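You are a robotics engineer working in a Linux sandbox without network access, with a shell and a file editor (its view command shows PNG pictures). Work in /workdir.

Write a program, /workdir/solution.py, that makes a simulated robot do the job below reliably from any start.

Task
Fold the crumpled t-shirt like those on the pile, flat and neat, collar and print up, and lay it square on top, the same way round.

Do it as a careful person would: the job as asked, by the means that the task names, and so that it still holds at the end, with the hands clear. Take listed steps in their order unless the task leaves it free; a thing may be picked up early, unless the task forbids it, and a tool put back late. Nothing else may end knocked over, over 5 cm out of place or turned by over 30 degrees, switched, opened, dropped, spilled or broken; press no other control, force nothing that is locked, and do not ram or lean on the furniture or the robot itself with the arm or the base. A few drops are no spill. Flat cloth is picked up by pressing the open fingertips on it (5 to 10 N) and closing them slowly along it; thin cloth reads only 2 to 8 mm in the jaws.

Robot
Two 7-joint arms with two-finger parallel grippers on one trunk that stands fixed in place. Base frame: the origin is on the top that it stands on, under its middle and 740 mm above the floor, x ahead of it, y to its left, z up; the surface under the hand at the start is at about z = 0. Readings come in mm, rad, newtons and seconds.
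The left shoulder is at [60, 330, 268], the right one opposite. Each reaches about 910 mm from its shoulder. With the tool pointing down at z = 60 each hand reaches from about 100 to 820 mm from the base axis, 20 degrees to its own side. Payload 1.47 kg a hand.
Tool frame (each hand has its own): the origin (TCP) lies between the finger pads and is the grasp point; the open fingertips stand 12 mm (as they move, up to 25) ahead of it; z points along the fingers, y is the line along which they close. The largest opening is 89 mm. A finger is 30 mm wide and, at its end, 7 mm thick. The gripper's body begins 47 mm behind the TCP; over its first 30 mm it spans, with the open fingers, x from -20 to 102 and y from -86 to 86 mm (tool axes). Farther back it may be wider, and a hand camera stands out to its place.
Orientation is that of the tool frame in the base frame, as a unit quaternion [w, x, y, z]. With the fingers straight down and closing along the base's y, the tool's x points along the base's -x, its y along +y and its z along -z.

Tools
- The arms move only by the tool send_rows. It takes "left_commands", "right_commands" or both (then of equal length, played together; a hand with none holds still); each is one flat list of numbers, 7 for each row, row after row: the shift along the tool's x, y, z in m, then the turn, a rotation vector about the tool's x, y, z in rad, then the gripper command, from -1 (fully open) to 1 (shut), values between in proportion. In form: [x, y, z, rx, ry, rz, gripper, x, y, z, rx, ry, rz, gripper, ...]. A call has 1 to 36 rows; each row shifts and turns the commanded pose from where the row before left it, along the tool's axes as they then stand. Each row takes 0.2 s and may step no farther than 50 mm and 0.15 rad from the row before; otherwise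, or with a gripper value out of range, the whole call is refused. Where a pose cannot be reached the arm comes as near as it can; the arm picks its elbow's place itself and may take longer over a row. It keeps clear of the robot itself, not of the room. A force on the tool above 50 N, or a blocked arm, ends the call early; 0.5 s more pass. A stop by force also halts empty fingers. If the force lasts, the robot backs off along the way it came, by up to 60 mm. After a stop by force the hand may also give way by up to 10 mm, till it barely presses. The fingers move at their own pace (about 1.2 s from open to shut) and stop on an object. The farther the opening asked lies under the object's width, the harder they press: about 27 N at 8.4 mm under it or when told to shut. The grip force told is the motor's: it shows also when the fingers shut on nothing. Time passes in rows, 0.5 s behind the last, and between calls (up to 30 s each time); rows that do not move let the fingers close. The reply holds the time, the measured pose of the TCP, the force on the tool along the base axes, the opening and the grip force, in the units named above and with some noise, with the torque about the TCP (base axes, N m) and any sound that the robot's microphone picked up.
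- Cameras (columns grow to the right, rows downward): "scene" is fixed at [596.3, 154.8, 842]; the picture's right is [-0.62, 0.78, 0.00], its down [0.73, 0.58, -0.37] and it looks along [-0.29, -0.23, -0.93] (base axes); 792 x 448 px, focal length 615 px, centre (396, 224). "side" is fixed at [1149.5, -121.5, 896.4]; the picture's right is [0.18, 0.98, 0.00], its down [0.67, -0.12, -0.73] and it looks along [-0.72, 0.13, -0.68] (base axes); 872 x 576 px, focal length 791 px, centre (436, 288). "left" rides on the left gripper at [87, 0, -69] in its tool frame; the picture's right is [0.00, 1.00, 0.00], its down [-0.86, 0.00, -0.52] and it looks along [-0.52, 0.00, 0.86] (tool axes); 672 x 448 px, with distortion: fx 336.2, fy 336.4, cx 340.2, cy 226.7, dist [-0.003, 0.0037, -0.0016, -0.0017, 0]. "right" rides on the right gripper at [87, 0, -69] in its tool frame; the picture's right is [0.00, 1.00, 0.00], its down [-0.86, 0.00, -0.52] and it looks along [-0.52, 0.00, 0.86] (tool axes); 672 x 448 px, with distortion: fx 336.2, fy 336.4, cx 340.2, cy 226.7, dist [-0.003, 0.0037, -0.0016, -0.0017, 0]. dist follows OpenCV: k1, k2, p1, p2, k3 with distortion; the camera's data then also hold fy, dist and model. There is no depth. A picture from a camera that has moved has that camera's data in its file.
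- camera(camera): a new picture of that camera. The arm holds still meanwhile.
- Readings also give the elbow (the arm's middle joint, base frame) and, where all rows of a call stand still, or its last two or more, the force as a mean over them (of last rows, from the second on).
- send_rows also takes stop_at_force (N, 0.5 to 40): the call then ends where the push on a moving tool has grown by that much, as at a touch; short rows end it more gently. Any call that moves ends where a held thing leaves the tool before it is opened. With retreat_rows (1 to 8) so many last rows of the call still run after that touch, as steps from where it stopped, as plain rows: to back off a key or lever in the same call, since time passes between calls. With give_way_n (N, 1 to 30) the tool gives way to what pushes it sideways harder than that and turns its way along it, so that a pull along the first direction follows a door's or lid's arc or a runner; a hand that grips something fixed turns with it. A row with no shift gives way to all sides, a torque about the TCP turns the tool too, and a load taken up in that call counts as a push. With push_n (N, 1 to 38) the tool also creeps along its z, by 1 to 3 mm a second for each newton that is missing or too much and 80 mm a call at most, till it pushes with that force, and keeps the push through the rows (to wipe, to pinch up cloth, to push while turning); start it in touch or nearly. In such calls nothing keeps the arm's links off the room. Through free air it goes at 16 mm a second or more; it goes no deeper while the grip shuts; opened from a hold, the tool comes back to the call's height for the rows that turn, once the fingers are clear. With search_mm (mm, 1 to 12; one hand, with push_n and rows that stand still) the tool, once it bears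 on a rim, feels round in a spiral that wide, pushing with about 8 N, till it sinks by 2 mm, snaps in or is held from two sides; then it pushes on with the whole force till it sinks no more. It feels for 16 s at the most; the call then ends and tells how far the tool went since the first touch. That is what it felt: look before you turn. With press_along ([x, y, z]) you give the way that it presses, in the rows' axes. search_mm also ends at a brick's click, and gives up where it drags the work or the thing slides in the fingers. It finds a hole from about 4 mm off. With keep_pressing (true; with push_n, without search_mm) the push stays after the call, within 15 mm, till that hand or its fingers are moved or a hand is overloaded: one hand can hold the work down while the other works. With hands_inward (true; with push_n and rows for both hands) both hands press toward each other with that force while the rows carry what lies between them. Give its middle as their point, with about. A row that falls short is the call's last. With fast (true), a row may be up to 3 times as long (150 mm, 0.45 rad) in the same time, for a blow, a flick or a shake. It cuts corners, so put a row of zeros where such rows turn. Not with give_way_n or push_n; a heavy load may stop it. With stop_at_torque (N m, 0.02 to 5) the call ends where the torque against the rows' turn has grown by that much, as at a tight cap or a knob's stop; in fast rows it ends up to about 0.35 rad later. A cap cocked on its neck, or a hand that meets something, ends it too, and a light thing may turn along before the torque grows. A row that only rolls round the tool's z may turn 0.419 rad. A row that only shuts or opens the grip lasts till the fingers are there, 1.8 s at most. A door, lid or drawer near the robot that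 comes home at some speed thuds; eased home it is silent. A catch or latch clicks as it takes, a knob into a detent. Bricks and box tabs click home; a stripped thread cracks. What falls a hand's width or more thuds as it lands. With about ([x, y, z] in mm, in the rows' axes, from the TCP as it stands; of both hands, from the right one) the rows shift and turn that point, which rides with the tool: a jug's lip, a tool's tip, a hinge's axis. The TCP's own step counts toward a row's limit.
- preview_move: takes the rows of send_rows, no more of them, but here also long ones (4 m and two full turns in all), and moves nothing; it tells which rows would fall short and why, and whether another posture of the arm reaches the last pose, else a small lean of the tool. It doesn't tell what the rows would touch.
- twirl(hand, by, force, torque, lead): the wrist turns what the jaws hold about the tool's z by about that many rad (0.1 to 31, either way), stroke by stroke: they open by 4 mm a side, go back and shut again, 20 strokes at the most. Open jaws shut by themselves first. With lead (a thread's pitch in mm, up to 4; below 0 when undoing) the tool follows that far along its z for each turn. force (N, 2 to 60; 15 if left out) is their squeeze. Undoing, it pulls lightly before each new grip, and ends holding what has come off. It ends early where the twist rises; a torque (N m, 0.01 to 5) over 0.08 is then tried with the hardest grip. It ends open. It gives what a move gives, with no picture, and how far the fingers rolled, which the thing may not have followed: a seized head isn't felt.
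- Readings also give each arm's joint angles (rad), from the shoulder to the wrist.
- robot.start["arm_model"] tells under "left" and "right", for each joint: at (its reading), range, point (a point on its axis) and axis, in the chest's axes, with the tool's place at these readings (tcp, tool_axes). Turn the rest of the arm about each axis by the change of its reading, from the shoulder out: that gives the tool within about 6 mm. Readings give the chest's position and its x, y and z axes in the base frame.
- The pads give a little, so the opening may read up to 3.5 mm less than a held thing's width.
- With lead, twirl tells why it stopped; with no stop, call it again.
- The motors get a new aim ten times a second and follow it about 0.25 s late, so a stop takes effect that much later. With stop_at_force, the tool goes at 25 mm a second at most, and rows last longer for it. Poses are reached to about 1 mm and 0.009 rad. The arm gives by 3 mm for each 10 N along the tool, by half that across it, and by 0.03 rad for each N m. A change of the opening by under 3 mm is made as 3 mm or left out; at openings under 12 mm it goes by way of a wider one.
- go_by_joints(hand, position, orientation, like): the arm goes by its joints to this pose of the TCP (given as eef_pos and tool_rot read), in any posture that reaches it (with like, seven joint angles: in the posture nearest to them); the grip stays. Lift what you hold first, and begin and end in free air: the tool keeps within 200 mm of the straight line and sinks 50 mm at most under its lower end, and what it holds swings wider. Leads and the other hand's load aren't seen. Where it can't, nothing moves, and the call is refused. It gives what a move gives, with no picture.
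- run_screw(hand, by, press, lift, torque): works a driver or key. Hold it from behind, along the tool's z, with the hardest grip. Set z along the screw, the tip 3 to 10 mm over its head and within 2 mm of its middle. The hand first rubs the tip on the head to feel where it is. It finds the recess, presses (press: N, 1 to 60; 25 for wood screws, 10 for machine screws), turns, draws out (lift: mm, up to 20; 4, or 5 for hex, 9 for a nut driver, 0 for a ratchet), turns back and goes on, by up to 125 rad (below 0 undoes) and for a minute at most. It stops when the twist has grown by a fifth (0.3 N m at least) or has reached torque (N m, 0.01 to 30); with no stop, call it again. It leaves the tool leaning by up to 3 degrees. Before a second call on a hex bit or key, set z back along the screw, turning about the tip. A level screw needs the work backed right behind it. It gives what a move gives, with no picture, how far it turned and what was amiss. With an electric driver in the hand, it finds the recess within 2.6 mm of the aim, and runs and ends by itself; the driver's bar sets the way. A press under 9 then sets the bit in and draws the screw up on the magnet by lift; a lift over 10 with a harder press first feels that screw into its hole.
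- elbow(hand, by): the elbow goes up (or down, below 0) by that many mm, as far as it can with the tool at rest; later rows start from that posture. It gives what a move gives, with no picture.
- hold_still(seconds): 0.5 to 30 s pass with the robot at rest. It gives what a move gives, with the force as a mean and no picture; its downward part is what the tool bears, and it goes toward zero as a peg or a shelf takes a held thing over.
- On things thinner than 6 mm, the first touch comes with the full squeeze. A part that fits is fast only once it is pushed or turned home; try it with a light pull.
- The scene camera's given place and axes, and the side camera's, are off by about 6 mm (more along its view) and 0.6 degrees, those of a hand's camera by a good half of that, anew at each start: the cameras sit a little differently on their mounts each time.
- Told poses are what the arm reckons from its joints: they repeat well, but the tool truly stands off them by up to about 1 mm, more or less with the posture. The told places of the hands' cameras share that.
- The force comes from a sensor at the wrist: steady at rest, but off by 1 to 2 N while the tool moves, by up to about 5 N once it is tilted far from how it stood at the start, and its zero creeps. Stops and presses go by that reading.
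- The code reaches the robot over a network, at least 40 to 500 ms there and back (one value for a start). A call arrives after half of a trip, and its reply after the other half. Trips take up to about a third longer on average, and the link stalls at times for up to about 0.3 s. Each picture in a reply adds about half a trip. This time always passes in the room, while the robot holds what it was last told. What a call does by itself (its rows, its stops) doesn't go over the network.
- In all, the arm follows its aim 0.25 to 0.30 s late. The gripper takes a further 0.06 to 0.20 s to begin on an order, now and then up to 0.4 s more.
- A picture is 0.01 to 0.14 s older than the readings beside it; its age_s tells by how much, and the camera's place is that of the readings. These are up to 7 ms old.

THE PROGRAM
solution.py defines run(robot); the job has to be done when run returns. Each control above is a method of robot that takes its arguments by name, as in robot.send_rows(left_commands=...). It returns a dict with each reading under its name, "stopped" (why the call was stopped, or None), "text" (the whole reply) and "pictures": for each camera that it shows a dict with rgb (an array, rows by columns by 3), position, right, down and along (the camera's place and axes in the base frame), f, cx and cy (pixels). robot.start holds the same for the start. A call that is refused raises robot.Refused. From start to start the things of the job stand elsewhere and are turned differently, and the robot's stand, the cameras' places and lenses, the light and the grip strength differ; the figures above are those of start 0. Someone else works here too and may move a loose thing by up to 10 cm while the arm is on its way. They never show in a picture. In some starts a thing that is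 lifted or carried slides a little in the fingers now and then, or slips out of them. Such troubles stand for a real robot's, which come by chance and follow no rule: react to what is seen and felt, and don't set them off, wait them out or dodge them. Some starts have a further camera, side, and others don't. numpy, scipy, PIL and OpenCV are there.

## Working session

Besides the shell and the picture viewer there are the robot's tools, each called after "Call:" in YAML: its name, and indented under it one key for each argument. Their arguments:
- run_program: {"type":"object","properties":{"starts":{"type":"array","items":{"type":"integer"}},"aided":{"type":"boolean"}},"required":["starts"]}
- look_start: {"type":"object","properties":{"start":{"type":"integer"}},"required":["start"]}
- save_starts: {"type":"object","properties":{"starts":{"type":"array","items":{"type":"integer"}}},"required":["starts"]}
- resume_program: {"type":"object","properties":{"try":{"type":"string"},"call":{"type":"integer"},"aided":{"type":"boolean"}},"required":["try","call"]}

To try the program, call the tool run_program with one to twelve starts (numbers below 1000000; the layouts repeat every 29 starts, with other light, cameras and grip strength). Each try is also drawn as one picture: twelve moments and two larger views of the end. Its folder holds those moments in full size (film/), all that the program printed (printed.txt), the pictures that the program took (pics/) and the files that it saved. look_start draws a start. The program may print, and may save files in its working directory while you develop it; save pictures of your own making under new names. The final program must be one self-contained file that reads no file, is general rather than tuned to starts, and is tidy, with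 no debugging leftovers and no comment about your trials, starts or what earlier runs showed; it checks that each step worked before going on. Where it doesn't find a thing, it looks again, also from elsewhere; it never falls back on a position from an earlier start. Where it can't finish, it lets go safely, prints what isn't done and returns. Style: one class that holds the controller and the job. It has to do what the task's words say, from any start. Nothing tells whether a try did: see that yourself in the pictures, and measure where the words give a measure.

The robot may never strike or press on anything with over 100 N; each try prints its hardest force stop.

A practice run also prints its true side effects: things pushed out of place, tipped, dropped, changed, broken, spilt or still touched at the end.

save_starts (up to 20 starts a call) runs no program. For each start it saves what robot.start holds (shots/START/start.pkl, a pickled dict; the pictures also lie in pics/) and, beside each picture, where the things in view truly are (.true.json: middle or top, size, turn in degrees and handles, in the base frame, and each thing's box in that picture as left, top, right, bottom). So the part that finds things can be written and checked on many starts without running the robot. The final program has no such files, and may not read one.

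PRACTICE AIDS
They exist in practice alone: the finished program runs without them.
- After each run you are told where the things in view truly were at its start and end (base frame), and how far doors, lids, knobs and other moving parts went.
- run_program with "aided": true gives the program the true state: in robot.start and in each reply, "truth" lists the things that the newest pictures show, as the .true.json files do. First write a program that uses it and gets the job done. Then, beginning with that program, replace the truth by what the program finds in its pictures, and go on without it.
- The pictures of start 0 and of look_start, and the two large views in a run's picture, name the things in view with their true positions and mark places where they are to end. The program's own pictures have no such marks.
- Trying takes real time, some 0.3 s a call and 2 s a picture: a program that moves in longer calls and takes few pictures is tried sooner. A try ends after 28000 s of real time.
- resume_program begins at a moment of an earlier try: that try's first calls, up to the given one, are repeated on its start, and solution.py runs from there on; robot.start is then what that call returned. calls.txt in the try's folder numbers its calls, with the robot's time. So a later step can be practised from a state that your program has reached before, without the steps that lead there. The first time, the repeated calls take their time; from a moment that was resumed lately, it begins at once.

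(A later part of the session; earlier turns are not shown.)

```bash
cd /workdir/w; sed -n 420,840p main.py
```

```text
            wide = min(opening + 12 * attempt, OPEN)
            self.grip.update(dict.fromkeys(todo, wide))
            shifts = self.apart({h: places[h] for h in todo}, 250)
            above = {h: state + stance(0j, thickness + self.depth(state[None], wide)[0] + 10, 0) for h, state in todo.items()}
            self.travel({h: [state + stance(shifts[h], 55, 0)] for h, state in above.items()}, slack=40)
            for h in filter(self.wound, todo):
                self.attempt(lambda: self.call("elbow", hand=h, by=200))
            self.travel({h: [state] for h, state in above.items()})
            sinking = 5 + 5 * attempt + 7 * any(state[2] > 0 for state in todo.values())
            closing = [wide] * sinking + list(np.linspace(wide, 12, 1 + int((wide - 12) / 9.9))[1:]) + [0]
            if len(todo) == 2 and all(norm(state[4:]) < 12 for state in todo.values()):
                self.fingers(todo, closing, push_n=force + attempt)
            else:
                for h in todo:
                    self.fingers([h], closing, push_n=force + attempt, press_along=self.axes(h).inv().apply(-UP).tolist())
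            todo = {h: state for h, state in todo.items() if not self.holds(h) or self.width(h) < least * (attempt == 0)}
            if not todo:
                return places
            self.fingers(todo, [wide])
            for h in todo:
                inward = 12 * unit(azimuth(places[other(h)] - places[h]) if len(places) == 2 else ridge)
                todo[h], places[h] = todo[h] + stance(inward, 0, 0), places[h] + inward
        raise RuntimeError("a pinch stays empty")

    def release(self, hands, sweep=0j, opening=34.0):
        """Let go, brush the pinched ridge over by sweep, and rise."""
        self.fingers(hands, [opening])
        ends = {h: self.state(h) + stance(sweep, 2, 0) for h in hands}
        shifts = self.apart({h: flat(end) for h, end in ends.items()}, 230)
        self.move({h: [end, end + stance(0.1 * sweep, 30, 0), end * [1, 1, 1, 1, 0.6, 0.6] + stance(shifts[h], 90, 0)]
                   for h, end in ends.items()}, slack=80)

    def stretch(self, limit, pull):
        """Draw the hands apart until the cloth between them is taut."""
        middle, angle, _ = self.pair()
        self.carry([(middle, angle, limit, self.tip("left")[2], 0j)], step=25, stop_at_force=pull, slack=80)
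        return self.pair()[2]

    # ------------------------------------------------------------------ seeing

    @staticmethod
    def project(picture, points):
        """Columns, rows and depths of points in a picture."""
        d = points - np.asarray(picture["position"])
        depth = np.maximum(d @ np.asarray(picture["along"]), 1e-3)
        x, y = (np.clip(d @ np.asarray(picture[axis]) / depth, -3, 3) for axis in ("right", "down"))
        k1, k2, p1, p2, k3 = picture.get("dist", (0,) * 5)
        r2 = np.minimum(x * x + y * y, 4)
        s = 1 + k1 * r2 + k2 * r2 ** 2 + k3 * r2 ** 3
        x, y = x * s + 2 * p1 * x * y + p2 * (r2 + 2 * x * x), y * s + p1 * (r2 + 2 * y * y) + 2 * p2 * x * y
        return x * picture["f"] + picture["cx"], y * picture.get("fy", picture["f"]) + picture["cy"], depth

    def study(self, hand, picture):
        """Add layers to a hand's picture: which pixels are not hidden by the robot, and which are cloth."""
        rgb = cv2.GaussianBlur(picture["rgb"].astype(np.float32), (0, 0), 0.7)
        grey = rgb.mean(2)
        rgb /= self.white.setdefault(hand, np.median(rgb[grey >= 0.75 * np.percentile(grey, 98)], 0))
        red, blue = rgb[..., 0], rgb[..., 2]
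        hidden = ((rgb.max(2) < 0.42) & (blue < 1.35 * red + 0.02)).astype(np.uint8)
        hidden[:int(0.58 * len(rgb))] = 0
        hidden = cv2.dilate(cv2.morphologyEx(hidden, cv2.MORPH_OPEN, np.ones((5, 5))), np.ones((11, 11)))
        cloth = ndimage.binary_fill_holes(ndimage.binary_opening(blue > 1.45 * red + 0.02, np.ones((2, 2))))
        robot = np.zeros_like(hidden)
        for h in HANDS:
            centres, radii = self.body(h, self.state(h)[None], np.array([self.now[h + "_elbow"]], float))
            count = len(radii) - 8 * (h == hand)
            for u, v, depth, radius in zip(*self.project(picture, centres[0, :count]), radii):
                if depth > 1.2 * radius:
                    cv2.circle(robot, (int(u), int(v)), int(1.3 * radius * picture["f"] / depth), 1, -1)
        clear = (hidden == 0) & (cloth | (robot == 0))
        amid = cv2.morphologyEx(cloth.astype(np.uint8), cv2.MORPH_CLOSE, np.ones((45, 45))) > 0
        layers = dict(clear=clear, cloth=2.0 * cloth - 1, orange=(red - blue > 0.12) & (red > 1.2 * blue) & amid, pale=red)
        return dict(picture, **{name: layer.astype(np.float32) for name, layer in layers.items()})

    def view(self, hands=HANDS):
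        self.views = [self.study(h, self.call("camera", camera=h)["pictures"][h]) for h in hands]

    def look(self, place, hands=HANDS, z=435.0):
        """Aim the cameras of free hands at a place and take pictures."""
        back = np.arange(100.0, 460.0, 30.0)
        states = {h: np.tile(self.state(h), (len(back), 1)) for h in HANDS}
        for h in hands:
            aim = place + (150j if h == "left" else -150j) * (len(hands) - 1) - flat(self.shoulder[h])
            out = np.clip(abs(aim) - back, 260, 620)
            lean = 31 + np.degrees(np.arctan2(abs(aim) - 100 - out, z + 125))
            states[h] = self.reachable(h, self.upright(h, flat(self.shoulder[h]) + out * unit(azimuth(aim)), z, lean))
            self.grip[h] = OPEN
        k = np.argmax(np.minimum(self.clearance(states["left"], states["right"]), 70))
        self.travel({h: [states[h][k]] for h in hands}, rest=1, slack=200)
        for h in hands:
            if self.wound(h) or norm(self.tip(h) - states[h][k, :3]) > 40:
                self.unwind(h)
                self.move({h: [states[h][k]]}, rest=1, slack=200)
        self.view(hands)

    def sample(self, view, layer, places, z):
        u, v, _ = self.project(view, solid(places, z))
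        return ndimage.map_coordinates(view[layer], [v, u], order=1)

    def shade(self, layer, places, z):
        """A layer's value at these places, as a mean over the pictures that show them."""
        weights = [self.sample(view, "clear", places, z) for view in self.views]
        total = sum(w * self.sample(view, layer, places, z) for w, view in zip(weights, self.views))
        return total / np.maximum(sum(weights), 0.5)

    def cloth(self, places, height=6.0, floor=0.0, pile=False):
        """1 where cloth of this height lies, -1 where none does, and 0 where the pictures don't tell.

        The pile has the shirt's colour, so unless pile is set, what is seen against it doesn't count."""
        total = weight = np.zeros(np.shape(places))
        for view in self.views:
            value = np.minimum(*(self.sample(view, "cloth", places, floor + z) for z in (0, height)))
            known = self.sample(view, "clear", places, floor + height / 2)
            if not pile:
                eye = view["position"]
                above = places + (flat(eye) - places) * PILE_TOP / eye[2]
                known *= (np.maximum(self.on_pile(places), self.on_pile(above)) < -12) | (value < 0)
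                known *= local(self.brink, places).real < 0
            total, weight = total + value * known, weight + known
        return total / np.maximum(weight, 0.5)

    def edge(self, frame, start, way, guess, band=8.0, **options):
        """How far the cloth reaches from a local place along a local way; where that is hidden, about the guess."""
        line = patch(0, guess + 170, -band, band, 2.0)
        total = np.cumsum(self.cloth(world(frame, start + way * line), **options).mean(1))
        before_gap = np.cumsum(np.maximum.accumulate(total) - total > 4) == 0
        level = line[before_gap & (total > total[before_gap].max() - 0.6), 0].real + 1
        return float(level.mean() if np.ptp(level) < 16 else np.clip(guess, level[0], level[-1]))

    def border(self, frame, start, way, guess, offsets, **options):
        """Fit a line to an edge: its distance from start, the turn that squares the frame with it, its roughness."""
        ends = [self.edge(frame, start + 1j * way * offset, way, guess, **options) for offset in offsets]
        slope, distance = np.polyfit(offsets, ends, 1)
        return distance, unit(-np.degrees(np.arctan(slope))), np.abs(ends - distance - slope * np.array(offsets)).max()

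    def outline(self, near, radius, **options):
        """The places that the largest piece of cloth around here covers."""
        places = near + patch(-radius, radius, -radius, radius, 3.0)
        labels, count = ndimage.label(ndimage.binary_opening(self.cloth(places, **options) > 0.3, np.ones((3, 3))))
        if not count:
            raise RuntimeError("the shirt is not in sight")
        return places[labels == 1 + np.argmax(np.bincount(labels.ravel())[1:])]

    @staticmethod
    def extreme(points, way):
        """The point that lies farthest along way."""
        reach = (points * abs(way) / way).real
        tips = points[reach > reach.max() - 7]
        return tips[np.argmin(abs(tips - tips.mean()))]

    def end(self, points, way, turns=(0,)):
        """Where to pinch the most pointed end of the cloth about this way, and the azimuth from its tip inward."""
        tips = [self.extreme(points, way * unit(turn)) for turn in turns]
        tip = min(tips, key=lambda tip: np.count_nonzero(abs(points - tip) < 60))
        inward = azimuth(points[abs(points - tip) < 45].mean() - tip)
        return tip + 26 * unit(inward), inward

    def prints(self, near, radius, z):
        """The frames of the prints that are seen around a place, the nearest first."""
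        places = near + patch(-radius - 110, radius + 110, -radius - 110, radius + 110, 2.5)
        orange = self.shade("orange", places, z)
        labels, count = ndimage.label(ndimage.binary_dilation(orange > 0.3, iterations=5))
        frames = []
        for label in range(1, count + 1):
            points, weights = places[labels == label], orange[labels == label]
            centre = np.average(points, weights=weights)
            across = unit(azimuth(np.average((points - centre) ** 2, weights=weights)) / 2)
            ends = np.percentile(((points[weights > 0.3] - centre) / across).real, [1, 99])
            text = patch(18, 46, -60, 60, 4.0)
            sides = [self.shade("pale", centre + way * text, z).mean() for way in (1j * across, -1j * across)]
            if ends[1] - ends[0] > 125 and abs(sides[0] - sides[1]) > 0.08 and abs(centre - near) < radius:
                frames.append((centre + across * ends.mean(), 1j * across * np.sign(sides[0] - sides[1])))
        return sorted(frames, key=lambda frame: abs(frame[0] - near))

    def on_pile(self, places, frame=None):
        """How far these places are inside the pile's outline."""
        inner = local(frame or self.pile, places) - PILE_MIDDLE
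        return np.minimum(PILE_LENGTH / 2 - abs(inner.real), PILE_WIDTH / 2 - abs(inner.imag))

    def find_pile(self, near, radius):
        """Find the print that has the outline of a folded shirt around it. Tells whether there was one."""
        inner = PILE_MIDDLE + patch(-150, 130, -115, 115, 10.0)
        outer = PILE_MIDDLE + patch(-120, 120, -170, 170, 20.0)[:, [0, -1]]
        for frame in self.prints(near, radius, PILE_TOP):
            inside, outside = (self.cloth(world(frame, part), 0, PILE_TOP, True) for part in (inner, outer))
            if (inside < -0.5).mean() < 0.03 and (inside > 0.5).mean() > 0.5 and (outside < -0.5).mean() > 0.25:
                self.pile = frame
                return True
        return False

    def find_brink(self):
        """Find the table's far edge, the sharpest step from pale to dark beyond the pile's fold. Tells whether there was one."""
        line = patch(100, 480, -900, 900, 4.0)[:, ::6]
        best = []
        for way in -self.pile[1] * unit(np.arange(-30, 31)):
            places = self.pile[0] + way * line
            pale, clear = self.shade("pale", places, 0), self.shade("clear", places, 0) > 0.9
            table = (self.cloth(places, pile=True) < 0) & clear
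            step = np.clip(pale[:-4] - pale[4:], -0.2, 0.2) * table[:-4] * table[4:]
            score = ndimage.uniform_filter1d(step.sum(1), 3)
            best.append((score.max(), self.pile[0] + way * line[score.argmax() + 2, 0].real, way))
        score, *frame = max(best, key=lambda found: found[0])
        if score < 2:
            return False
        self.brink = frame
        return True

    def headroom(self):
        """How far the table is seen to go on past the pile's far side."""
        places = world(self.pile, PILE_MIDDLE - 1j * (PILE_WIDTH / 2 + 50) - patch(-100, 140, 0, 300, 10.0))
        pale = np.median(self.shade("pale", places, 0), 0)
        return 40.0 + 10 * np.cumprod(pale > max(0.8 * pale[:4].max(), 0.5)).sum()

    # ------------------------------------------------------------------ choosing where to work

    def trespass(self, places):
        """How far these places are off the free part of the table."""
        posts = [(0j, 45)] + [(flat(self.shoulder[h]), 63) for h in HANDS]
        depth = local(self.brink, places).real
        back = min(local(self.brink, post).real for post, _ in posts) - 60
        aside = np.minimum(abs(np.imag(places)) - 440, 400 - np.real(places))
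        return np.max([self.on_pile(places), depth, back - depth, aside] + [r - abs(places - post) for post, r in posts], 0)

    def crowding(self, places, weight, bay=None):
        """How bad it is for cloth to lie at these places. Far over the table's edge it must never lie."""
        depth = np.maximum(self.trespass(places), self.on_pile(places, bay))
        return weight * (excess(depth + 35) + 0.02 * excess(depth + 130)) + 0.3 * excess(local(self.brink, places).real - 30)

    def effort(self, places, z):
        """How awkward it is for the hands to be at these places; a hand that has none waits in its berth."""
        cost, arms = 0.0, []
        for h in HANDS:
            base = flat(self.shoulder[h])
            place = np.asarray(places.get(h, self.berth(h)))
            arms.append(base + (place - base)[..., None] * np.linspace(0.3, 1, 5))
            if h in places:
                reach = abs(place - base)
                nearest = np.interp(z, (0, 20, 450, 620, 720), (225, 190, 150, 150, 290))
                cost = cost + excess(reach - 690) + excess(nearest - reach) + excess(150 - abs(arms[-1]).min(-1))
                cost = cost + 0.2 * (z < 200) * excess(local(self.brink, place).real + 60) + excess(100 + 0.12 * z - place.real)
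                cost = cost + excess(np.minimum(abs(place.imag) - 420, 430 - place.real)) * (z < 200)
        return cost + excess(210 - abs(arms[0][..., None] - arms[1][..., None, :]).min((-1, -2)))

    def plan(self, cloth, moments, then, bay=None):
        """The cost and the frame of the best site for a drape.

        cloth: (local place, weight) of what is to lie on the free table. moments: (hands' local places, z) on the
        way. then: the hands' local places for the next pinch. bay: where the pile is to stand by then."""
        def cost(frame):
            def at(places):
                return {h: world(frame, place) for h, place in places.items()}
            room = sum(self.crowding(world(frame, place), weight, bay) for place, weight in cloth)
            way = sum(self.effort(at(places), z) for places, z in moments) / len(moments)
            return room + 2 * way + self.effort(at(then), 0) + 0.005 * abs(frame[0] - here)

        here = self.pair()[0]
        origins, ways = patch(60, 780, -420, 420, 30.0), unit(np.arange(0, 360, 10))
        for _ in range(2):
            origins, ways = (grid.ravel() for grid in np.meshgrid(origins, ways))
            costs = cost((origins, ways))
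            frame = origins[costs.argmin()], ways[costs.argmin()]
            origins, ways = frame[0] + patch(-30, 30, -30, 30, 6.0), frame[1] * unit(np.arange(-10, 11, 2))
        return costs.min(), frame

    def nook(self, hand, wish, z, clear_of=(), shun=np.inf):
        """The state near the wish in which a hand is at ease: over the table and away from the places to shun, or else
        clear of these states of the other hand."""
        places = wish + patch(-300, 300, -300, 300, 20.0).ravel()
        states = self.upright(hand, places, z)
        cost = 0.1 * abs(places - wish) + self.effort({hand: places}, z)
        cost += excess(200 - abs((places + flat(self.tip(hand))) / 2 - flat(self.shoulder[hand])))
        if not clear_of:
            cost += self.crowding(places, 0.1) + 0.3 * excess(local(self.brink, places).real + 90)
            cost += excess(215 - abs(places[:, None] - shun).min(1))
        for busy in clear_of:
            arms = {hand: self.reachable(hand, states), other(hand): self.reachable(other(hand), busy)}
            cost += excess(70 - self.gap(arms["left"], arms["right"])) + 0.2 * excess(280 - abs(places - flat(busy)))
        return states[cost.argmin()]

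    @staticmethod
    def moments(holds, way, path):
        """The hands' local places and heights along a path of (offset along way from the holds, z)."""
        return [({h: place + way * offset for h, place in holds.items()}, z) for offset, z in path]

    @staticmethod
    def drape_path(hang, drag, floor=0.0):
        """The path on which hanging cloth of this length comes to lie straight behind the hands."""
        return [(-hang - drag - 10, floor + hang + 35), (30 - 0.6 * (hang + drag), floor + 0.6 * hang), (-35, floor + 70)]

    # ------------------------------------------------------------------ draping

    def hoist(self, z, shift=0j):
        middle, angle, span = self.pair()
        self.lifted = True
        self.carry([(middle + shift, angle, span, z, 0j)], slack=60)

    def landing(self, places, floor, back, splay):
        """The heights and the lean with which the hands set their holds down, pointing back along the cloth if they can."""
        leans = back * np.array([28, 20, 10, 0])
        cost, states, heights = -2 * abs(leans), [], []
        for h, place, aside in zip(HANDS, places, splay):
            z = max(floor, PILE_TOP * (self.on_pile(place) > -40))
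            states.append(self.reachable(h, stance(place, z, self.state(h)[3], leans + aside)))
            heights.append(z + 8 + self.depth(states[-1], 34))
            cost += 3 * self.strain(h, states[-1]) + heights[-1]
        k = np.argmin(cost + 2 * np.maximum(40 - self.clearance(*states), 0))
        return np.array(heights)[:, k], leans[k]

    def drape(self, frame, holds, way, path, span, floor=None, step=40.0, gaze=0.0):
        """Bring the hanging shirt over the start of the path and run along it.

        With a floor, the holds are set down on it. With gaze, each hand ends tilted so far back along the cloth."""
        middle, line = (holds["left"] + holds["right"]) / 2, holds["left"] - holds["right"]
        angle = 90 + wrap(azimuth(frame[1] * line) - 90)
        ways = [(world(frame, middle + way * offset), angle, span, z, 0j) for offset, z in path]
        here, facing, _ = self.pair()
        self.carry([(here + (ways[0][0] - here) * 0.25, facing + (angle - facing) * 0.25, span, path[0][1], 0j), ways[0]], rest=2, slack=60)
        ways[-1] = (*ways[-1][:4], -frame[1] * way * gaze)
        if floor is not None:
            z, lean = self.landing([world(frame, holds[h]) for h in HANDS], floor, -frame[1] * way, self.splay(angle, span))
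            ways[-1] = (*ways[-1][:2], (span + abs(line)) / 2, np.maximum(ways[-1][3], z + 20), lean)
            ways.append((world(frame, middle), angle, abs(line), z, lean))
        self.carry(ways[1:], step=step, slack=60)

    # ------------------------------------------------------------------ the job

    def survey(self):
        """Find the pile and the table's edge."""
        for h in HANDS:
            self.unwind(h)
        self.view()
        for elsewhere in (None, 450 + 400j, 650 + 100j, 500 - 350j):
            if elsewhere is not None:
                self.look(elsewhere, z=520)
            if self.find_pile(450 + 0j, 750) and self.find_brink():
                places = patch(300, 440, -100, 100, 10.0)
                self.middle = places.flat[np.argmin(self.trespass(places) + 0.3 * abs(places - 400))]
                if not self.home:
                    robot = local(self.brink, 0j)
                    room = abs(robot.real) + abs(robot.imag - local(self.brink, world(self.pile, PILE_MIDDLE)).imag)
                    self.leeway = max(min(ROOM - room, self.headroom() - 50), 0)
                return
        raise RuntimeError("the pile or the table's edge is not in sight")

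    def take_lobe(self):
        """Pinch the lobe that sticks out farthest from the lying shirt, and tell with which hand."""
        places = patch(0, 900, -700, 700, 4.0)
        for elsewhere in (None, 420, 420 - 250j, 420 + 250j):
            if elsewhere is not None:
                self.look(elsewhere)
            inside = ndimage.distance_transform_edt(self.cloth(places, 40) > 0.3)
            if inside.max() > 8:
                break
        else:
            if self.stacked:
                return self.take_back()
            raise RuntimeError("the shirt is not in sight")
        middle = places.flat[inside.argmax()]
        self.look(middle)
        points = self.outline(middle, 420 if self.shirt else 360, height=12)
        hand, place, ridge = self.shirt and self.sleeve(points) or self.lobe(points)
        self.make_way(hand)
        self.pinch({hand: place}, ridge, thickness=20)
        self.hold = "sleeve"
        return hand

    def lobe(self, points):
        """The hand, the place and the ridge for the point that is farthest from the cloth's broad parts."""
        cells = np.round([(points.real - points.real.min()) / 3, (points.imag - points.imag.min()) / 3]).astype(int) + 1
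        mask = np.zeros(cells.max(1) + 2, bool)
        mask[tuple(cells)] = True
        inside = 3 * ndimage.distance_transform_edt(ndimage.binary_fill_holes(mask))
        out, nearest = ndimage.distance_transform_edt(inside < min(45, inside.max()), return_indices=True)
        efforts = np.array([self.effort({h: points}, 0) + 15 * (h == "left") for h in HANDS])
        k = np.argmax(3 * out[tuple(cells)] - 0.5 * efforts.min(0) - 0.3 * excess(self.trespass(points) + 15))
        way = flat(cells[:, k] - nearest[:, cells[0, k], cells[1, k]])
        return (HANDS[efforts[:, k].argmin()], *self.end(points[abs(points - points[k]) < 75], way or 1))

    def sleeve(self, points):
        """If the shirt still lies flat: the hand, the place and the ridge for a sleeve on that hand's side of the print."""
        for frame in self.prints(points.mean(), 250, 8):
            if abs(frame[0] - self.pile[0]) > 150:
                tips = {h: world(frame, 80 + side * SLEEVE) for h, side in zip(HANDS, (1j, -1j))}
                hand = min(HANDS, key=lambda h: self.effort({h: tips[h]}, 0) + self.crowding(tips[h], 1))
                return (hand, *self.end(points, tips[hand] - frame[0]))
        return None

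    def take_back(self):
        """Pinch the shirt that lies badly on the pile by its collar alone, so that it unfolds, and tell with which hand."""
        frame = self.top_print() or self.pile
        self.make_way("left")
        self.pinch({"left": world(frame, complex(COLLAR - 4, NECK - 8))}, azimuth(-frame[1]), opening=56, thickness=12)
        self.hold = None
        return "left"

    def take_end(self, free, near, way):
        """Pinch the end that the last picture shows trailing along way, with the other hand out of the way; tell where."""
        holder = other(free)
        place, ridge = self.end(self.outline(near, 300), way, (0, 18, -18))
        arms = {holder: self.state(holder)[None], free: self.reachable(free, self.upright(free, place, 0))}
        if self.gap(arms["left"], arms["right"])[0] < 25:
            self.travel({holder: [self.nook(holder, flat(self.tip(holder)), 200, [arms[free][0]])]}, slack=200)
            self.look(place, [free], 370)
            place, ridge = self.end(self.outline(place, 300), way, (0, 18, -18))
        return self.pinch({free: place}, ridge)[free]

    def take_lowest(self, holder):
        """Let the shirt hang from one hand, trail its lowest tip on the table and take that with the other."""
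        free = other(holder)
        path = self.moments({holder: 0j}, 1, [(-120, 800), (-70, 720), (410, 500), (430, 400)])
        cloth = [(place + side, weight) for place, weight in ((-70, 0.1), (0, 1), (90, 1), (200, 0.3), (340, 0.05)) for side in (80j, -80j)]
        _, frame = self.plan(cloth, path, {holder: 430, free: 50})
        here = self.state(holder)
        way = [self.upright(holder, world(frame, places[holder]), z) for places, z in path]
        self.travel({free: [self.waiting(free)] * 2, holder: [stance(flat(here), max(here[2], 380), here[3]), way[0]]}, rest=3, slack=60)
        self.move({holder: way[1:]}, slack=60)
        self.look(world(frame, 100), [free], 370)
        self.take_end(free, world(frame, 100), -frame[1])

    def spread(self):
        """Raise both holds, draw them apart and tell how far they go."""
```

```bash
cd /workdir/w; sed -n 840,1240p main.py
```

```text
        """Raise both holds, draw them apart and tell how far they go."""
        half = 0.5j * np.clip(norm(self.tip("left") - self.tip("right")) - 20, 250, 560)
        self.travel({h: [self.state(h) + stance(0j, max(70 - self.tip(h)[2], 0), 0), self.upright(h, self.middle + side, 560)]
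                     for h, side in zip(HANDS, (half, -half))}, slack=60)
        return self.stretch(730, 3.0)

    def find_hem(self, frame, least):
        """The frame on the hem, pointing outward, if at least this share of a hem's outline is seen about here."""
        across = np.linspace(-1, 1, 13)
        bow = 20 * (1 - across ** 2)
        inner = np.r_[bow - 14 + 200j * across, -60 + 150j * across[::3], -40 + 195j, -40 - 195j, -65 + 190j, -65 - 190j]
        outer = np.r_[bow + 14 + 230j * across, -5 + 252j, -5 - 252j, -30 + 255j, -30 - 255j]
        origins, ways = (grid.ravel() for grid in np.meshgrid(
            world(frame, patch(-110, 140, -130, 130, 8.0)), frame[1] * unit(np.arange(-24, 25, 3))))
        seen = self.cloth(world((origins[:, None], ways[:, None]), np.r_[inner, outer]))
        score = np.c_[seen[:, :len(inner)], -seen[:, len(inner):]].mean(1)
        best = score > score.max() - 0.01
        return (origins[best].mean(), unit(azimuth(ways[best].mean()))) if score.max() >= least else None

    def take_corners(self, hem, order):
        """Pinch the side seams just inside the corners of the hem; order tells which hand takes which."""
        points, places = local(hem, self.outline(hem[0], 330)), {}
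        for h, side in zip(order, (1j, -1j)):
            near = points[abs(points - 220 * side) < 70]
            start = (self.extreme(near, 1 + side) if len(near) else 220 * side) - 32 - 60 * side
            places[h] = world(hem, start + side * (min(self.edge(hem, start, side, 60), 85) - 18))
        self.pinch(places, azimuth(hem[1]) + 90)

    def drape_site(self, free, span, side, hem):
        """The cost and the frame for draping what hangs below two holds, the hem or else a single tip, and in that frame
        the holds, their path, where the hands go afterwards and where the tips come to lie."""
        holds = {"left": side * span / 2, "right": -side * span / 2}
        rests = {h: (0.55 if hem or h == free else 0.8) * place - 235 for h, place in holds.items()}
        if hem:
            path, tips = [(-60, 575), (180, 335)], -20 + SIDE * np.array([1j, 0, -1j])
            cloth = [(place, weight) for way in (1j, -1j) for place, weight in (
                (10 + SIDE * way, 1), (-30 + SIDE * way, 1), (-90 + SIDE * way, 0.2), (-20, 0.5), (-230 + 150 * way, 0.03), (-300, 0.02))]
            then = {"left": side * 210 - 30, "right": -side * 210 - 30}
        else:
            path, tip = [(-110, 490), (170, 310)], 0.4 * holds[free]
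            cloth = [(tip + 20 + 50j, 1), (tip + 20 - 50j, 1), (tip - 80, 1), (-tip, 0.05), (tip - 210, 0.1), (-tip - 210, 0.1)]
            then, tips = {**rests, free: tip}, np.array([tip])
        return (*self.plan(cloth, self.moments(holds, -1, path) + [(rests, 120)], then), holds, path, rests, tips)

    def let_down(self, free, span, hem):
        """Drape what hangs below the two holds, let go with one hand and look with it.

        Tells the frame of the drape, the holds in it, and where the tips are expected."""
        holder = other(free)
        sites = [self.drape_site(free, span, side, hem) for side in (1j, -1j)]
        _, frame, holds, path, rests, tips = min(sites, key=lambda site: site[0])
        self.drape(frame, holds, -1, path, span - 12)
        tips = world(frame, tips)
        nook = self.nook(free, world(frame, rests[free]), 120, shun=tips)
        aside = self.nook(holder, world(frame, 0.8 * holds[holder] - 230), 200, [nook, self.upright(free, tips.mean(), 0)])
        self.travel({free: [nook], holder: [aside]}, slack=80)
        self.release([free], opening=60)
        self.look(tips.mean(), [free], 400)
        return frame, holds, tips

    def take_tip(self, free, span):
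        """Exchange one hand's hold for the tip that hangs below the two, and tell whether that hung on this hand's side."""
        frame, holds, (tip,) = self.let_down(free, span, hem=False)
        return (local(frame, self.take_end(free, tip, frame[1])) / holds[free]).real > 0

    def take_hem(self, free):
        """Tell whether the hem hangs below the two holds. If it does, exchange them for its corners."""
        holder, span = other(free), self.spread()
        if not SLEEVE_SPAN[0] < span < SLEEVE_SPAN[1]:
            return False
        frame, holds, tips = self.let_down(free, span, hem=True)
        if not self.find_hem(frame, 0.91):
            return False
        self.travel({holder: [self.nook(holder, world(frame, 0.5 * holds[holder] - 245), 120, shun=tips)]}, slack=80)
        self.release([holder], opening=60)
        self.look(world(frame, -40))
        hem = self.find_hem(frame, 0.75)
        if not hem:
            raise RuntimeError("the hem doesn't lie flat")
        self.take_corners(hem, HANDS if holds["left"].imag > 0 else HANDS[::-1])
        self.hold = "hem"
        return True

    def take_first(self):
        """Get one hand a hold on the shirt and the pile out of the way, and tell which hand that is."""
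        holder = next((h for h in HANDS if self.holds(h)), None) or self.take_lobe()
        self.stacked = False
        home = self.home or self.pile
        depot = world(home, -1j * self.leeway), home[1]
        if abs(local(depot, self.pile[0]).imag) > 40:
            if holder == "left":
                self.take_lowest(holder)
                self.fingers([holder], [60])
                holder, self.hold = "right", None
            self.slide_pile(depot)
        return holder

    def open_out(self):
        """Go from tip to tip until the hands hold the two corners of the hem.

        Below a sleeve hangs the far corner of the hem, below these two the other sleeve, and below both sleeves the
        hem. Where that doesn't come out, the surer of the two holds is kept and the round begins again. A hand that
        keeps to one side of the shirt brings the same face up as before; one that changes sides brings up the other."""
        holder = self.take_first()
        while self.now["clock"] < PATIENCE:
            free = other(holder)
            self.take_lowest(holder)
            span = self.spread()
            if span > DIAGONAL_SPAN and self.hold == "hem":
                holder, free = free, holder
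            if span <= DIAGONAL_SPAN:
                holder, self.hold = free, None
            elif not self.take_tip(free, span):
                holder, self.hold = free, "sleeve"
            else:
                holder, self.hold = (holder, None) if self.hold == "sleeve" else (free, "sleeve")
                if self.take_hem(other(holder)):
                    return
            if self.holds(other(holder)):
                self.fingers([other(holder)], [60])
        raise RuntimeError("the hem doesn't come to hang straight")

    def share(self, frame, ends):
        """Give two local places to the hands, whichever way is easier."""
        return min((dict(zip(HANDS, order)) for order in (ends, ends[::-1])),
                   key=lambda holds: self.effort({h: world(frame, place) for h, place in holds.items()}, 0))

    def gaze(self, hand, place, z, way):
        """How far a hand at this place can tilt along way before its wrist comes too near its shoulder or the mast."""
        tilts = np.arange(15.0, np.interp(abs(place - 170 * way - flat(self.shoulder[hand])), (90, 160), (15, 45)) + 1)
        wrist, flange = self.wrist(hand, stance(place, z, 0, tilts * way))
        return tilts[np.minimum(abs(flat(wrist)), abs(flat(flange)) + 10) > 85].max(initial=15)

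    def lay_out(self):
        """Lay the shirt out from its hem with the print up; the hem's end is let down in pleats."""
        end = FOLD - 160
        path = [(-540, 695), (-245, 480), (-115, 372), (0, 250)]
        holds = {"left": end + 215j, "right": end - 215j}
        cloth = [(place, weight) for side in (1j, -1j) for place, weight in (
            (SHOULDER + 150 * side, 0.02), (50 + 270 * side, 0.02), (20 + 90 * side, 0.3), (FOLD + 80 * side, 0.5),
            (FOLD + SIDE * side, 1), (end + SIDE * side, 0.3))]
        _, frame = self.plan(cloth, self.moments(holds, -1, path + [(0, 30)]), {"left": FOLD + 210j, "right": FOLD - 210j})
        gaze = np.array([self.gaze(h, world(frame, holds[h] - path[-2][0]), path[-2][1], frame[1]) for h in HANDS])
        span = self.spread()
        if not HEM_SPAN[0] < span < HEM_SPAN[1]:
            raise RuntimeError("the hands don't hold the hem")
        self.drape(frame, holds, -1, path[:-1], span - 10, gaze=gaze)
        self.hold = None
        self.view()
        prints = [found for found in self.prints(frame[0], 190, 6) if abs(found[0] - self.pile[0]) > 60]
        if not prints or abs(azimuth(prints[0][1] / frame[1])) > 25:
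            raise RuntimeError("the shirt doesn't come to lie with its print up")
        self.carry([(world(frame, end - offset), self.pair()[1], span - 15, z, 0j) for offset, z in (path[-1], (0, 32))], slack=60)
        self.release(HANDS, opening=50)
        self.shirt = frame

    def find_shirt(self, z):
        """Look for the print where the shirt was laid, and from elsewhere if it isn't there."""
        for aside in (0, -120):
            self.look(world(self.shirt, 20) + aside)
            self.find_pile(self.pile[0], 130)
            frames = [frame for frame in self.prints(self.shirt[0], 160, z) if abs(frame[0] - self.pile[0]) > 150]
            if frames:
                return frames[0]
        raise RuntimeError("the print is not in sight")

    def halve(self):
        """Pinch both side seams at the fold, and drape the shirt with the hem half under the chest."""
        frame = self.find_shirt(6)
        frame = frame[0], unit(azimuth(frame[1] + self.shirt[1]))
        widths = [min(self.edge(frame, FOLD - 40 * k, side, SIDE, band=12) + 10 * k for k in (0, 1)) for side in (1j, -1j)]
        if not 400 < sum(widths) < 520:
            raise RuntimeError("the shirt doesn't lie flat")
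        ends = self.share(frame, [FOLD + 1 + side * (width - 18) for side, width in zip((1j, -1j), widths)])
        lip = 21
        holds = {h: FOLD + lip + 220j * np.sign(place.imag) for h, place in ends.items()}
        path = self.drape_path(COLLAR - FOLD - lip, 30)
        crease = {"left": SHOULDER - 22 + 1j * CREASE, "right": FOLD + 18 + 1j * CREASE}
        cloth = [(crease["left"] + 10 + 20j, 1.5), (crease["left"] + 10 - 20j, 1.5), (40 + 1j * CREASE, 1), (crease["right"], 1),
                 (FOLD + 1j * SIDE, 0.1), (50 + 300j, 0.01), (COLLAR, 0.02), (40, 0.3), (FOLD, 0.3), (FOLD - 1j * CREASE, 0.05),
                 (FOLD - 180j, 0.02), (SHOULDER - 100j, 0.005)]
        _, site = self.plan(cloth, self.moments(holds, -1, path + [(0, 20)]), crease, self.bay())
        self.pinch({h: world(frame, place) for h, place in ends.items()}, azimuth(frame[1]) + 90,
                   {h: world(site, place) for h, place in holds.items()}, opening=2 * lip)
        self.hoist(200)
        self.drape(site, holds, -1, path, self.stretch(510, 3.5) - 5, floor=0)
        self.release(HANDS, -25 * site[1])
        self.shirt = site

    def overreach(self, pile):
        """By how much the far crease is beyond the right hand's reach if the pile stands in this frame."""
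        farthest = world(pile, complex(FOLD + 18, CENTRE - CREASE - 10 - BEYOND))
        return abs(farthest - flat(self.shoulder["right"])) - REACH

    def bay(self):
        """Where the pile has to stand for the right hand to reach across it: as little toward that hand as will do."""
        home = self.home or self.pile
        origins = world(home, 1j * np.arange(min(local(home, self.pile[0]).imag, 0), 400.0, 5.0))
        return origins[np.argmax(self.overreach((origins, home[1])) < 0)], home[1]

    def beside(self, frame, side, gap):
        """The state in which the left hand stands on the table this far from a side of the pile."""
        out = frame[1] * side
        place = world(frame, PILE_MIDDLE + side * (PILE_WIDTH / 2 + 18 + gap))
        state = self.reachable("left", stance(place, 10, azimuth(out)))
        lean, z = flat(state[0, 4:]), self.depth(state, self.grip["left"])[0] + (5 if self.grip["left"] < OPEN else -5)
        return stance(place + 0.5 * out * max((lean / out).real, 0), z, azimuth(out), lean)

    def shove(self, goal):
        """Slide the pile sideways toward this frame with the left hand's fingertips.

        Both tips have to meet the lowest shirt. Open, they keep the pile from turning; a hand that has to lean
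        holds them together instead, and goes only a part of the way."""
        side = -1j * np.sign(local(self.pile, goal[0]).imag)
        self.grip["left"] = OPEN
        lean = norm(self.beside(self.pile, side, 25)[4:])
        if lean > 5:
            self.grip["left"], way = 16, goal[0] - self.pile[0]
            goal = self.pile[0] + way * min(1, (40 + 4.5 * lean) / abs(way)), goal[1]
        start, end, clear = self.beside(self.pile, side, 25), self.beside(goal, side, 0), self.beside(goal, side, 25)
        self.make_way("left")
        self.travel({"left": [start + stance(0j, rise, 0) for rise in (160, 62)]}, slack=40)
        self.move({"left": [start]}, stop_at_force=8)
        if self.tip("left")[2] > start[2] + 7:
            raise RuntimeError("the fingers don't get down beside the pile")
        self.home = self.home or self.pile
        self.move({"left": [end]}, step=25)
        self.pile = goal
        self.move({"left": [clear, clear + stance(0j, 130, 0)]}, slack=40)

    def draw_pile(self):
        """Slide the pile as far toward the right hand as that needs to reach across it."""
        for _ in range(4):
            self.look(world(self.pile, PILE_MIDDLE), ["left"])
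            if not self.find_pile(self.pile[0], 160):
                self.survey()
            if self.overreach(self.pile) < 14:
                return
            self.shove(self.bay())
        raise RuntimeError("the pile doesn't come within reach")

    def top_print(self, aim=PILE_MIDDLE):
        """Look down on the pile with the nearest free hand and tell the frame of the print on top, if one is seen."""
        hand = min(HANDS, key=lambda h: (self.holds(h), abs(self.pile[0] - flat(self.shoulder[h]))))
        self.make_way(hand)
        self.look(world(self.pile, aim), [hand])
        return next(iter(self.prints(self.pile[0], 130, PILE_TOP + 25 * self.stacked)), None)

    def slide_pile(self, goal):
        """Slide the pile sideways to this frame; the print on top shows how far it has come."""
        before = None
        for _ in range(4):
            if abs(local(goal, self.pile[0]).imag) < 20:
                return
            before, start = before or self.top_print(), self.pile
            self.shove(goal)
            after = self.top_print()
            if before and after:
                self.pile = world(after, local(before, start[0])), start[1] * after[1] / before[1]
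            before = after
        raise RuntimeError("the pile doesn't slide to its place")

    def return_pile(self):
        if self.home:
            self.slide_pile(self.home)
            self.home = None

    def squared(self, frame):
        """The print's frame squared with the fold edge, and where that edge lies in it."""
        distance, turn, _ = self.border(frame, 0j, -1, -FOLD, np.linspace(-170, 130, 9), height=10)
        if abs(azimuth(turn)) > 12 or abs(distance + FOLD) > 35:
            raise RuntimeError("the fold doesn't lie square under the print")
        return (frame[0], frame[1] * turn), -distance

    def shear(self, frame):
        """How far the shoulder has come to lie aside from the print, as the collar's point shows."""
        places = patch(150, 260, 20, 120, 2.0)
        places = places[self.cloth(world(frame, places), 10) > 0.3]
        point = self.extreme(places, 1 + 0.15j) if len(places) else None
        if point is None or self.cloth(world(frame, point + np.array([16, 16 + 12j, 16 - 12j])), 10).max() > -0.5:
            return 0.0
        return 0.75 * np.clip(point.imag - NECK, -36, 12)

    def tuck(self):
        """Hang the halved shirt from one crease, lay its other side on the pile first and the rest back over that."""
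        frame = self.find_shirt(10)
        shear = {"left": 1j * self.shear(frame), "right": 0}
        frame, fold = self.squared(frame)
        lip, line = 28, CREASE - 6
        hang, far = SLEEVE + line - lip, lip - 2 * CREASE - 4
        path = [(offset, z + PILE_TOP) for offset, z in (
            (far + hang - 235, hang + 35), (far + 85 - BEYOND, 355), (far - BEYOND, 280), (far + 25 - BEYOND, 260), (far + 45, 225), (-35, 70))]
        shoulder = min(self.edge(frame, 1j * CREASE + shear["left"], 1, SHOULDER, height=10), SHOULDER + 10, 2 * fold - HEM + 5)
        options = shoulder - np.arange(22.0, 70.0, 4.0) + 1j * line + shear["left"]
        ends = {"left": options[np.argmin(np.maximum(self.on_pile(world(frame, options)), -36))], "right": complex(fold + 18, line)}
        site = world(self.pile, complex(PILE_MIDDLE - (fold + COLLAR - 22) / 2, CENTRE)), self.pile[1]
        taken = self.pinch({h: world(frame, end) for h, end in ends.items()}, azimuth(frame[1]),
                           {h: world(site, end - 1j * lip) for h, end in ends.items()}, opening=62, force=8, thickness=12, least=4.4)
        holds = {h: local(frame, place) - shear[h] - 1j * (lip + 4) for h, place in taken.items()}
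        self.hoist(200, -70j * frame[1])
        span = self.stretch(abs(holds["left"] - holds["right"]) * 1.1, 4.5) - 4
        self.stacked = True
        self.drape(site, holds, 1j, path, span, floor=PILE_TOP + 8, step=30)
        self.release(HANDS, 25j * site[1])

    def pat(self):
        """Press down both corners of the fold, where the cloth bunches up."""
        for place in world(self.pile, FOLD + 17 + (CREASE - 27) * np.array([1j, -1j])):
            hand = min(HANDS, key=lambda h: abs(place - flat(self.shoulder[h])))
            state = self.reachable(hand, self.upright(hand, place, PILE_TOP))
            state = state[0] + stance(0j, self.depth(state, 16)[0], 0)
            self.make_way(hand)
            self.grip[hand] = 16
            self.travel({hand: [state + stance(0j, z, 0) for z in (130, 75, 50, 32)]}, slack=40)
            self.move({hand: [state + stance(0j, 5, 0)]}, stop_at_force=5, slack=40)
            self.move({hand: [state + stance(0j, z, 0) for z in (40, 130)]}, step=25, slack=40)

    def inspect(self):
        """Compare the shirt on the pile with the pile's own top shirt."""
        frame = self.top_print(FOLD + 20 - 40j)
        if not frame:
            raise RuntimeError("the print doesn't show on top of the pile")
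        offset, turn = local(self.pile, frame[0]), azimuth(frame[1] / self.pile[1])
        beyond = -self.on_pile(self.outline(world(self.pile, PILE_MIDDLE), 330, height=0, floor=PILE_TOP + 28, pile=True)).min()
        print(f"The print lies {offset.real:.0f} mm along and {offset.imag:.0f} mm across from the pile's, turned by {turn:.0f} degrees; "
              f"the cloth reaches {beyond:.0f} mm past the pile's edges.")
        if abs(offset.real) > 30 or abs(offset.imag) > 25 or abs(turn) > 8 or beyond > 27:
            raise RuntimeError("the shirt doesn't lie square on the pile")

    def attempt(self, *steps):
        """Run each of these steps, whether or not the ones before it work."""
        for step in steps:
            try:
                step()
            except TROUBLE as trouble:
                print("Going on although", trouble)

    def twice(self, step):
        """Run a step, and once more if it fails before it has lifted the shirt."""
        self.lifted = False
        try:
            step()
        except TROUBLE as trouble:
            if self.lifted:
                raise
            print("Trying again:", trouble)
            self.get_clear([])
            step()

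    def put_down(self, hand):
        """Lay what a hand holds on the free part of the table."""
        self.travel({hand: [self.nook(hand, self.middle, z) for z in (500, 60)]}, slack=80)
        self.release([hand], opening=60)

    def get_clear(self, held):
        """Let go with all hands but these, and get both arms free."""
        free = [h for h in HANDS if h not in held]
        self.attempt(lambda: self.fingers(free, [60]),
                     lambda: self.travel({h: [self.state(h) + stance(side, max(200 - self.tip(h)[2], 0), 0)]
                                          for h, side in zip(HANDS, (50j, -50j))}),
                     lambda: self.travel({h: [self.waiting(h)] for h in free}),
                     lambda: [self.unwind(h) for h in HANDS if self.wound(h)])

    def recover(self, keep):
        """Get clear after a step that didn't work. With keep, a hand on which the shirt hangs may keep it."""
        held = [h for h in HANDS if self.holds(h) and self.tip(h)[2] > 60][:1]
        self.get_clear(held)
        if held and not keep:
            self.stacked = False
            self.attempt(lambda: self.put_down(held[0]), lambda: self.fingers(held, [60]))

    def work(self):
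        """Do the job, starting over from wherever the shirt is when a step doesn't work."""
        last = None
        for count in range(1, ATTEMPTS + 1):
            try:
                if not self.brink:
                    self.survey()
                self.open_out()
                self.lay_out()
                for step in (self.halve, self.draw_pile, self.tuck):
                    self.twice(step)
                self.attempt(self.pat)
                self.twice(self.inspect)
                break
            except TROUBLE as trouble:
                again = count < ATTEMPTS and self.now["clock"] + OPENING_TIME < PATIENCE
                print("Starting over:" if again else "The shirt isn't folded neatly onto the pile:", trouble)
                self.recover(keep=again and str(trouble) != last)
                if not again:
                    break
                last, self.views = str(trouble), []
        self.attempt(self.return_pile, lambda: self.travel({h: [self.waiting(h)] for h in HANDS}, slack=80))
        if self.home:
            print("The pile isn't back in its place.")


def run(robot):
    ShirtFolder(robot).work()
```

```bash
cd /workdir; cat /tmp/en.py; cat /tmp/l.py; ls; ls tries 2>/dev/null | tail -15
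```

```text
import sys; sys.path.insert(0,'/workdir/dev')
from replay import *
N=['H0','H1','S2','S3','N']; ims=[]
for f in sorted(sum((glob.glob(f'runs/{b}*/log.txt') for b in sys.argv[1:]),[])):
    L=open(f).read().split('\n'); d=f[:-8]
    num=lambda l:int(l[1:l.index(']')]) if l.startswith('[') else -1
    fr=lambda l:(lambda m:(complex(int(m[1]),int(m[2])),unit(float(m[3]))))(re.search(r"\((-?\d+), (-?\d+)\), '(-?[\d.]+)deg",l))
    plans=pickle.load(open(d+'/plans.pkl','rb'))
    vs=views_of(d)
    for n,st,fs in vs:
        if st not in('take_tip','take_lowest'): continue
        P=[k for k,l in enumerate(L) if 0<=num(l)<n and 'PLAN' in l]
        k=len(P)-1
        if st=='take_tip' and plans[k-1][-1][0]<plans[k][-1][0]: k-=1
        frame=plans[k][-1][1]
        x=folder(plans[k][1],plans[k][2]); load(x,vs[0][2]); load(x,fs)
        way=frame[1] if st=='take_tip' else -frame[1]
        l=[l for l in L if num(l)==n and ' truth ' in l]
        if not l: continue
        l=l[-1]; T=np.array(json.loads(l[l.index('[['):l.index(']]')+2])+[json.loads(l[l.index(']]')+3:l.index('{')])]); T=T[:,0]+1j*T[:,1]
        try: pts=x.outline(frame[0]+(100*frame[1] if st!='take_tip' else 0),330)
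        except RuntimeError: continue
        a,b=x.end(pts,way)[0],x.end(pts,way,(0,18,-18))[0]
        nr=lambda p:f'{N[abs(T-p).argmin()]}:{abs(T-p).min():.0f}'
        print(d[5:],n,st,nr(a),nr(b),round(abs(a-b)),'<<<<' if abs(a-b)>15 else '')
import re,sys
L=open(f'/workdir/runs/{sys.argv[1]}/log.txt').read().split('\n'); a,b=int(sys.argv[2]),int(sys.argv[3]); q=len(sys.argv)>4
for l in L:
    m=re.match(r'\[(\d+)\] t=(\d+) w=(\d+) (.*)',l)
    if not m or not a<=int(m[1])<=b: continue
    s=m[4].strip()
    if s.startswith('variant'): continue
    if s.startswith('truth'): s=s[:s.index('{')]
    if not q: s=re.sub(r' q=\[.*?\]','',s); s=re.sub(r' F=\[.*?\]','',s)
    print(m[1],'t',m[2],s[:330 if q else 190].replace(', ',','))
dev
pics
runs
shots
solution.py
start0
w
```

```bash
cd /workdir; python3 /tmp/h.py 024 39 76 2>&1 | cut -c1-220 | head -90
```

```text
runs/024_start39/log.txt
   [4] t=7 w=13 ===== take_lobe
   [8] t=13 pinch r 361,-108 S2:33/H1:86
   [11] t=22 w=156 ===== slide_pile
   [22] t=44 w=580 ===== take_lowest
   [26] t=56 pinch l 339,16 H0:34/S3:143
   [31] t=73 w=1231 ===== take_tip
   [33] t=76   HANG l H0:34/H1:374 w=3.5 r S2:35/N:324 w=4.0 span 676 z 499 228 504 36 178
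   [39] t=86 pinch l 440,94 S3:28/H1:140
   [42] t=95 w=1625 ===== take_hem
   [46] t=105   HANG l S3:29/N:347 w=4.0 r S2:35/N:315 w=4.0 span 590 z 79 98 581 570 428
   [58] t=122 pinch r 239,-126 H1:39/N:249 l 245,301 H0:39/S3:263
   [68] t=156   HANG l H0:30/H1:428 w=2.8 r H1:24/H0:419 w=3.5 span 409 z 683 694 189 162 58
   [71] t=160 PRINTS [[(477, 130), '-17.7deg']]
   [74] t=166 w=2773 ===== halve
   [95] t=218 w=3467 ===== draw_pile
   [105] t=237 w=3509 ===== tuck
   [120] t=278 w=3983 ===== pat
   [128] t=297 w=4105 ===== inspect
runs/024_start76/log.txt
   [4] t=8 w=15 ===== take_lobe
   [8] t=18 pinch r 111,-70 N:33/H1:102
   [12] t=36 w=296 ===== take_lowest
   [16] t=52 pinch l 248,-27 H0:65/H1:81
   [21] t=76 w=1140 ===== take_tip
   [23] t=79   HANG l H0:48/H1:336 w=3.1 r N:58/S2:303 w=3.1 span 718 z 471 202 218 213 440
   [32] t=99 pinch l 344,-266 S2:31/N:152
   [34] t=104 w=1541 FAILED a move was stopped: stopped in row 2 (right hand): the force on the tool passed its l
   [35] t=104 w=1550 ===== recover
   [35] t=104 w=1550 ===== get_clear
   [38] t=113 w=1564 ===== take_lobe
   [45] t=124 pinch l 224,222 H0:31/H1:117
   [48] t=138 w=1716 ===== take_lowest
   [53] t=156 pinch r 216,70 S2:40/N:98
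   [58] t=180 w=2533 ===== take_tip
   [60] t=183   HANG l H0:25/H1:411 w=3.1 r S2:23/N:285 w=4.8 span 676 z 491 176 498 78 234
   [66] t=196 pinch r 316,304 S3:19/H1:145
   [70] t=212 w=2995 ===== take_lowest
   [74] t=227 pinch l 332,11 H1:24/S2:113
   [79] t=250 w=3517 ===== take_tip
   [81] t=254   HANG l H1:25/H0:370 w=2.7 r S3:20/N:357 w=4.0 span 718 z 233 484 7 487 167
   [87] t=267 pinch l 492,173 S2:29/H0:199
   [90] t=280 w=3880 ===== take_hem
   [94] t=293   HANG l S2:27/N:356 w=3.6 r S3:18/N:355 w=3.6 span 646 z 78 64 589 573 426
```

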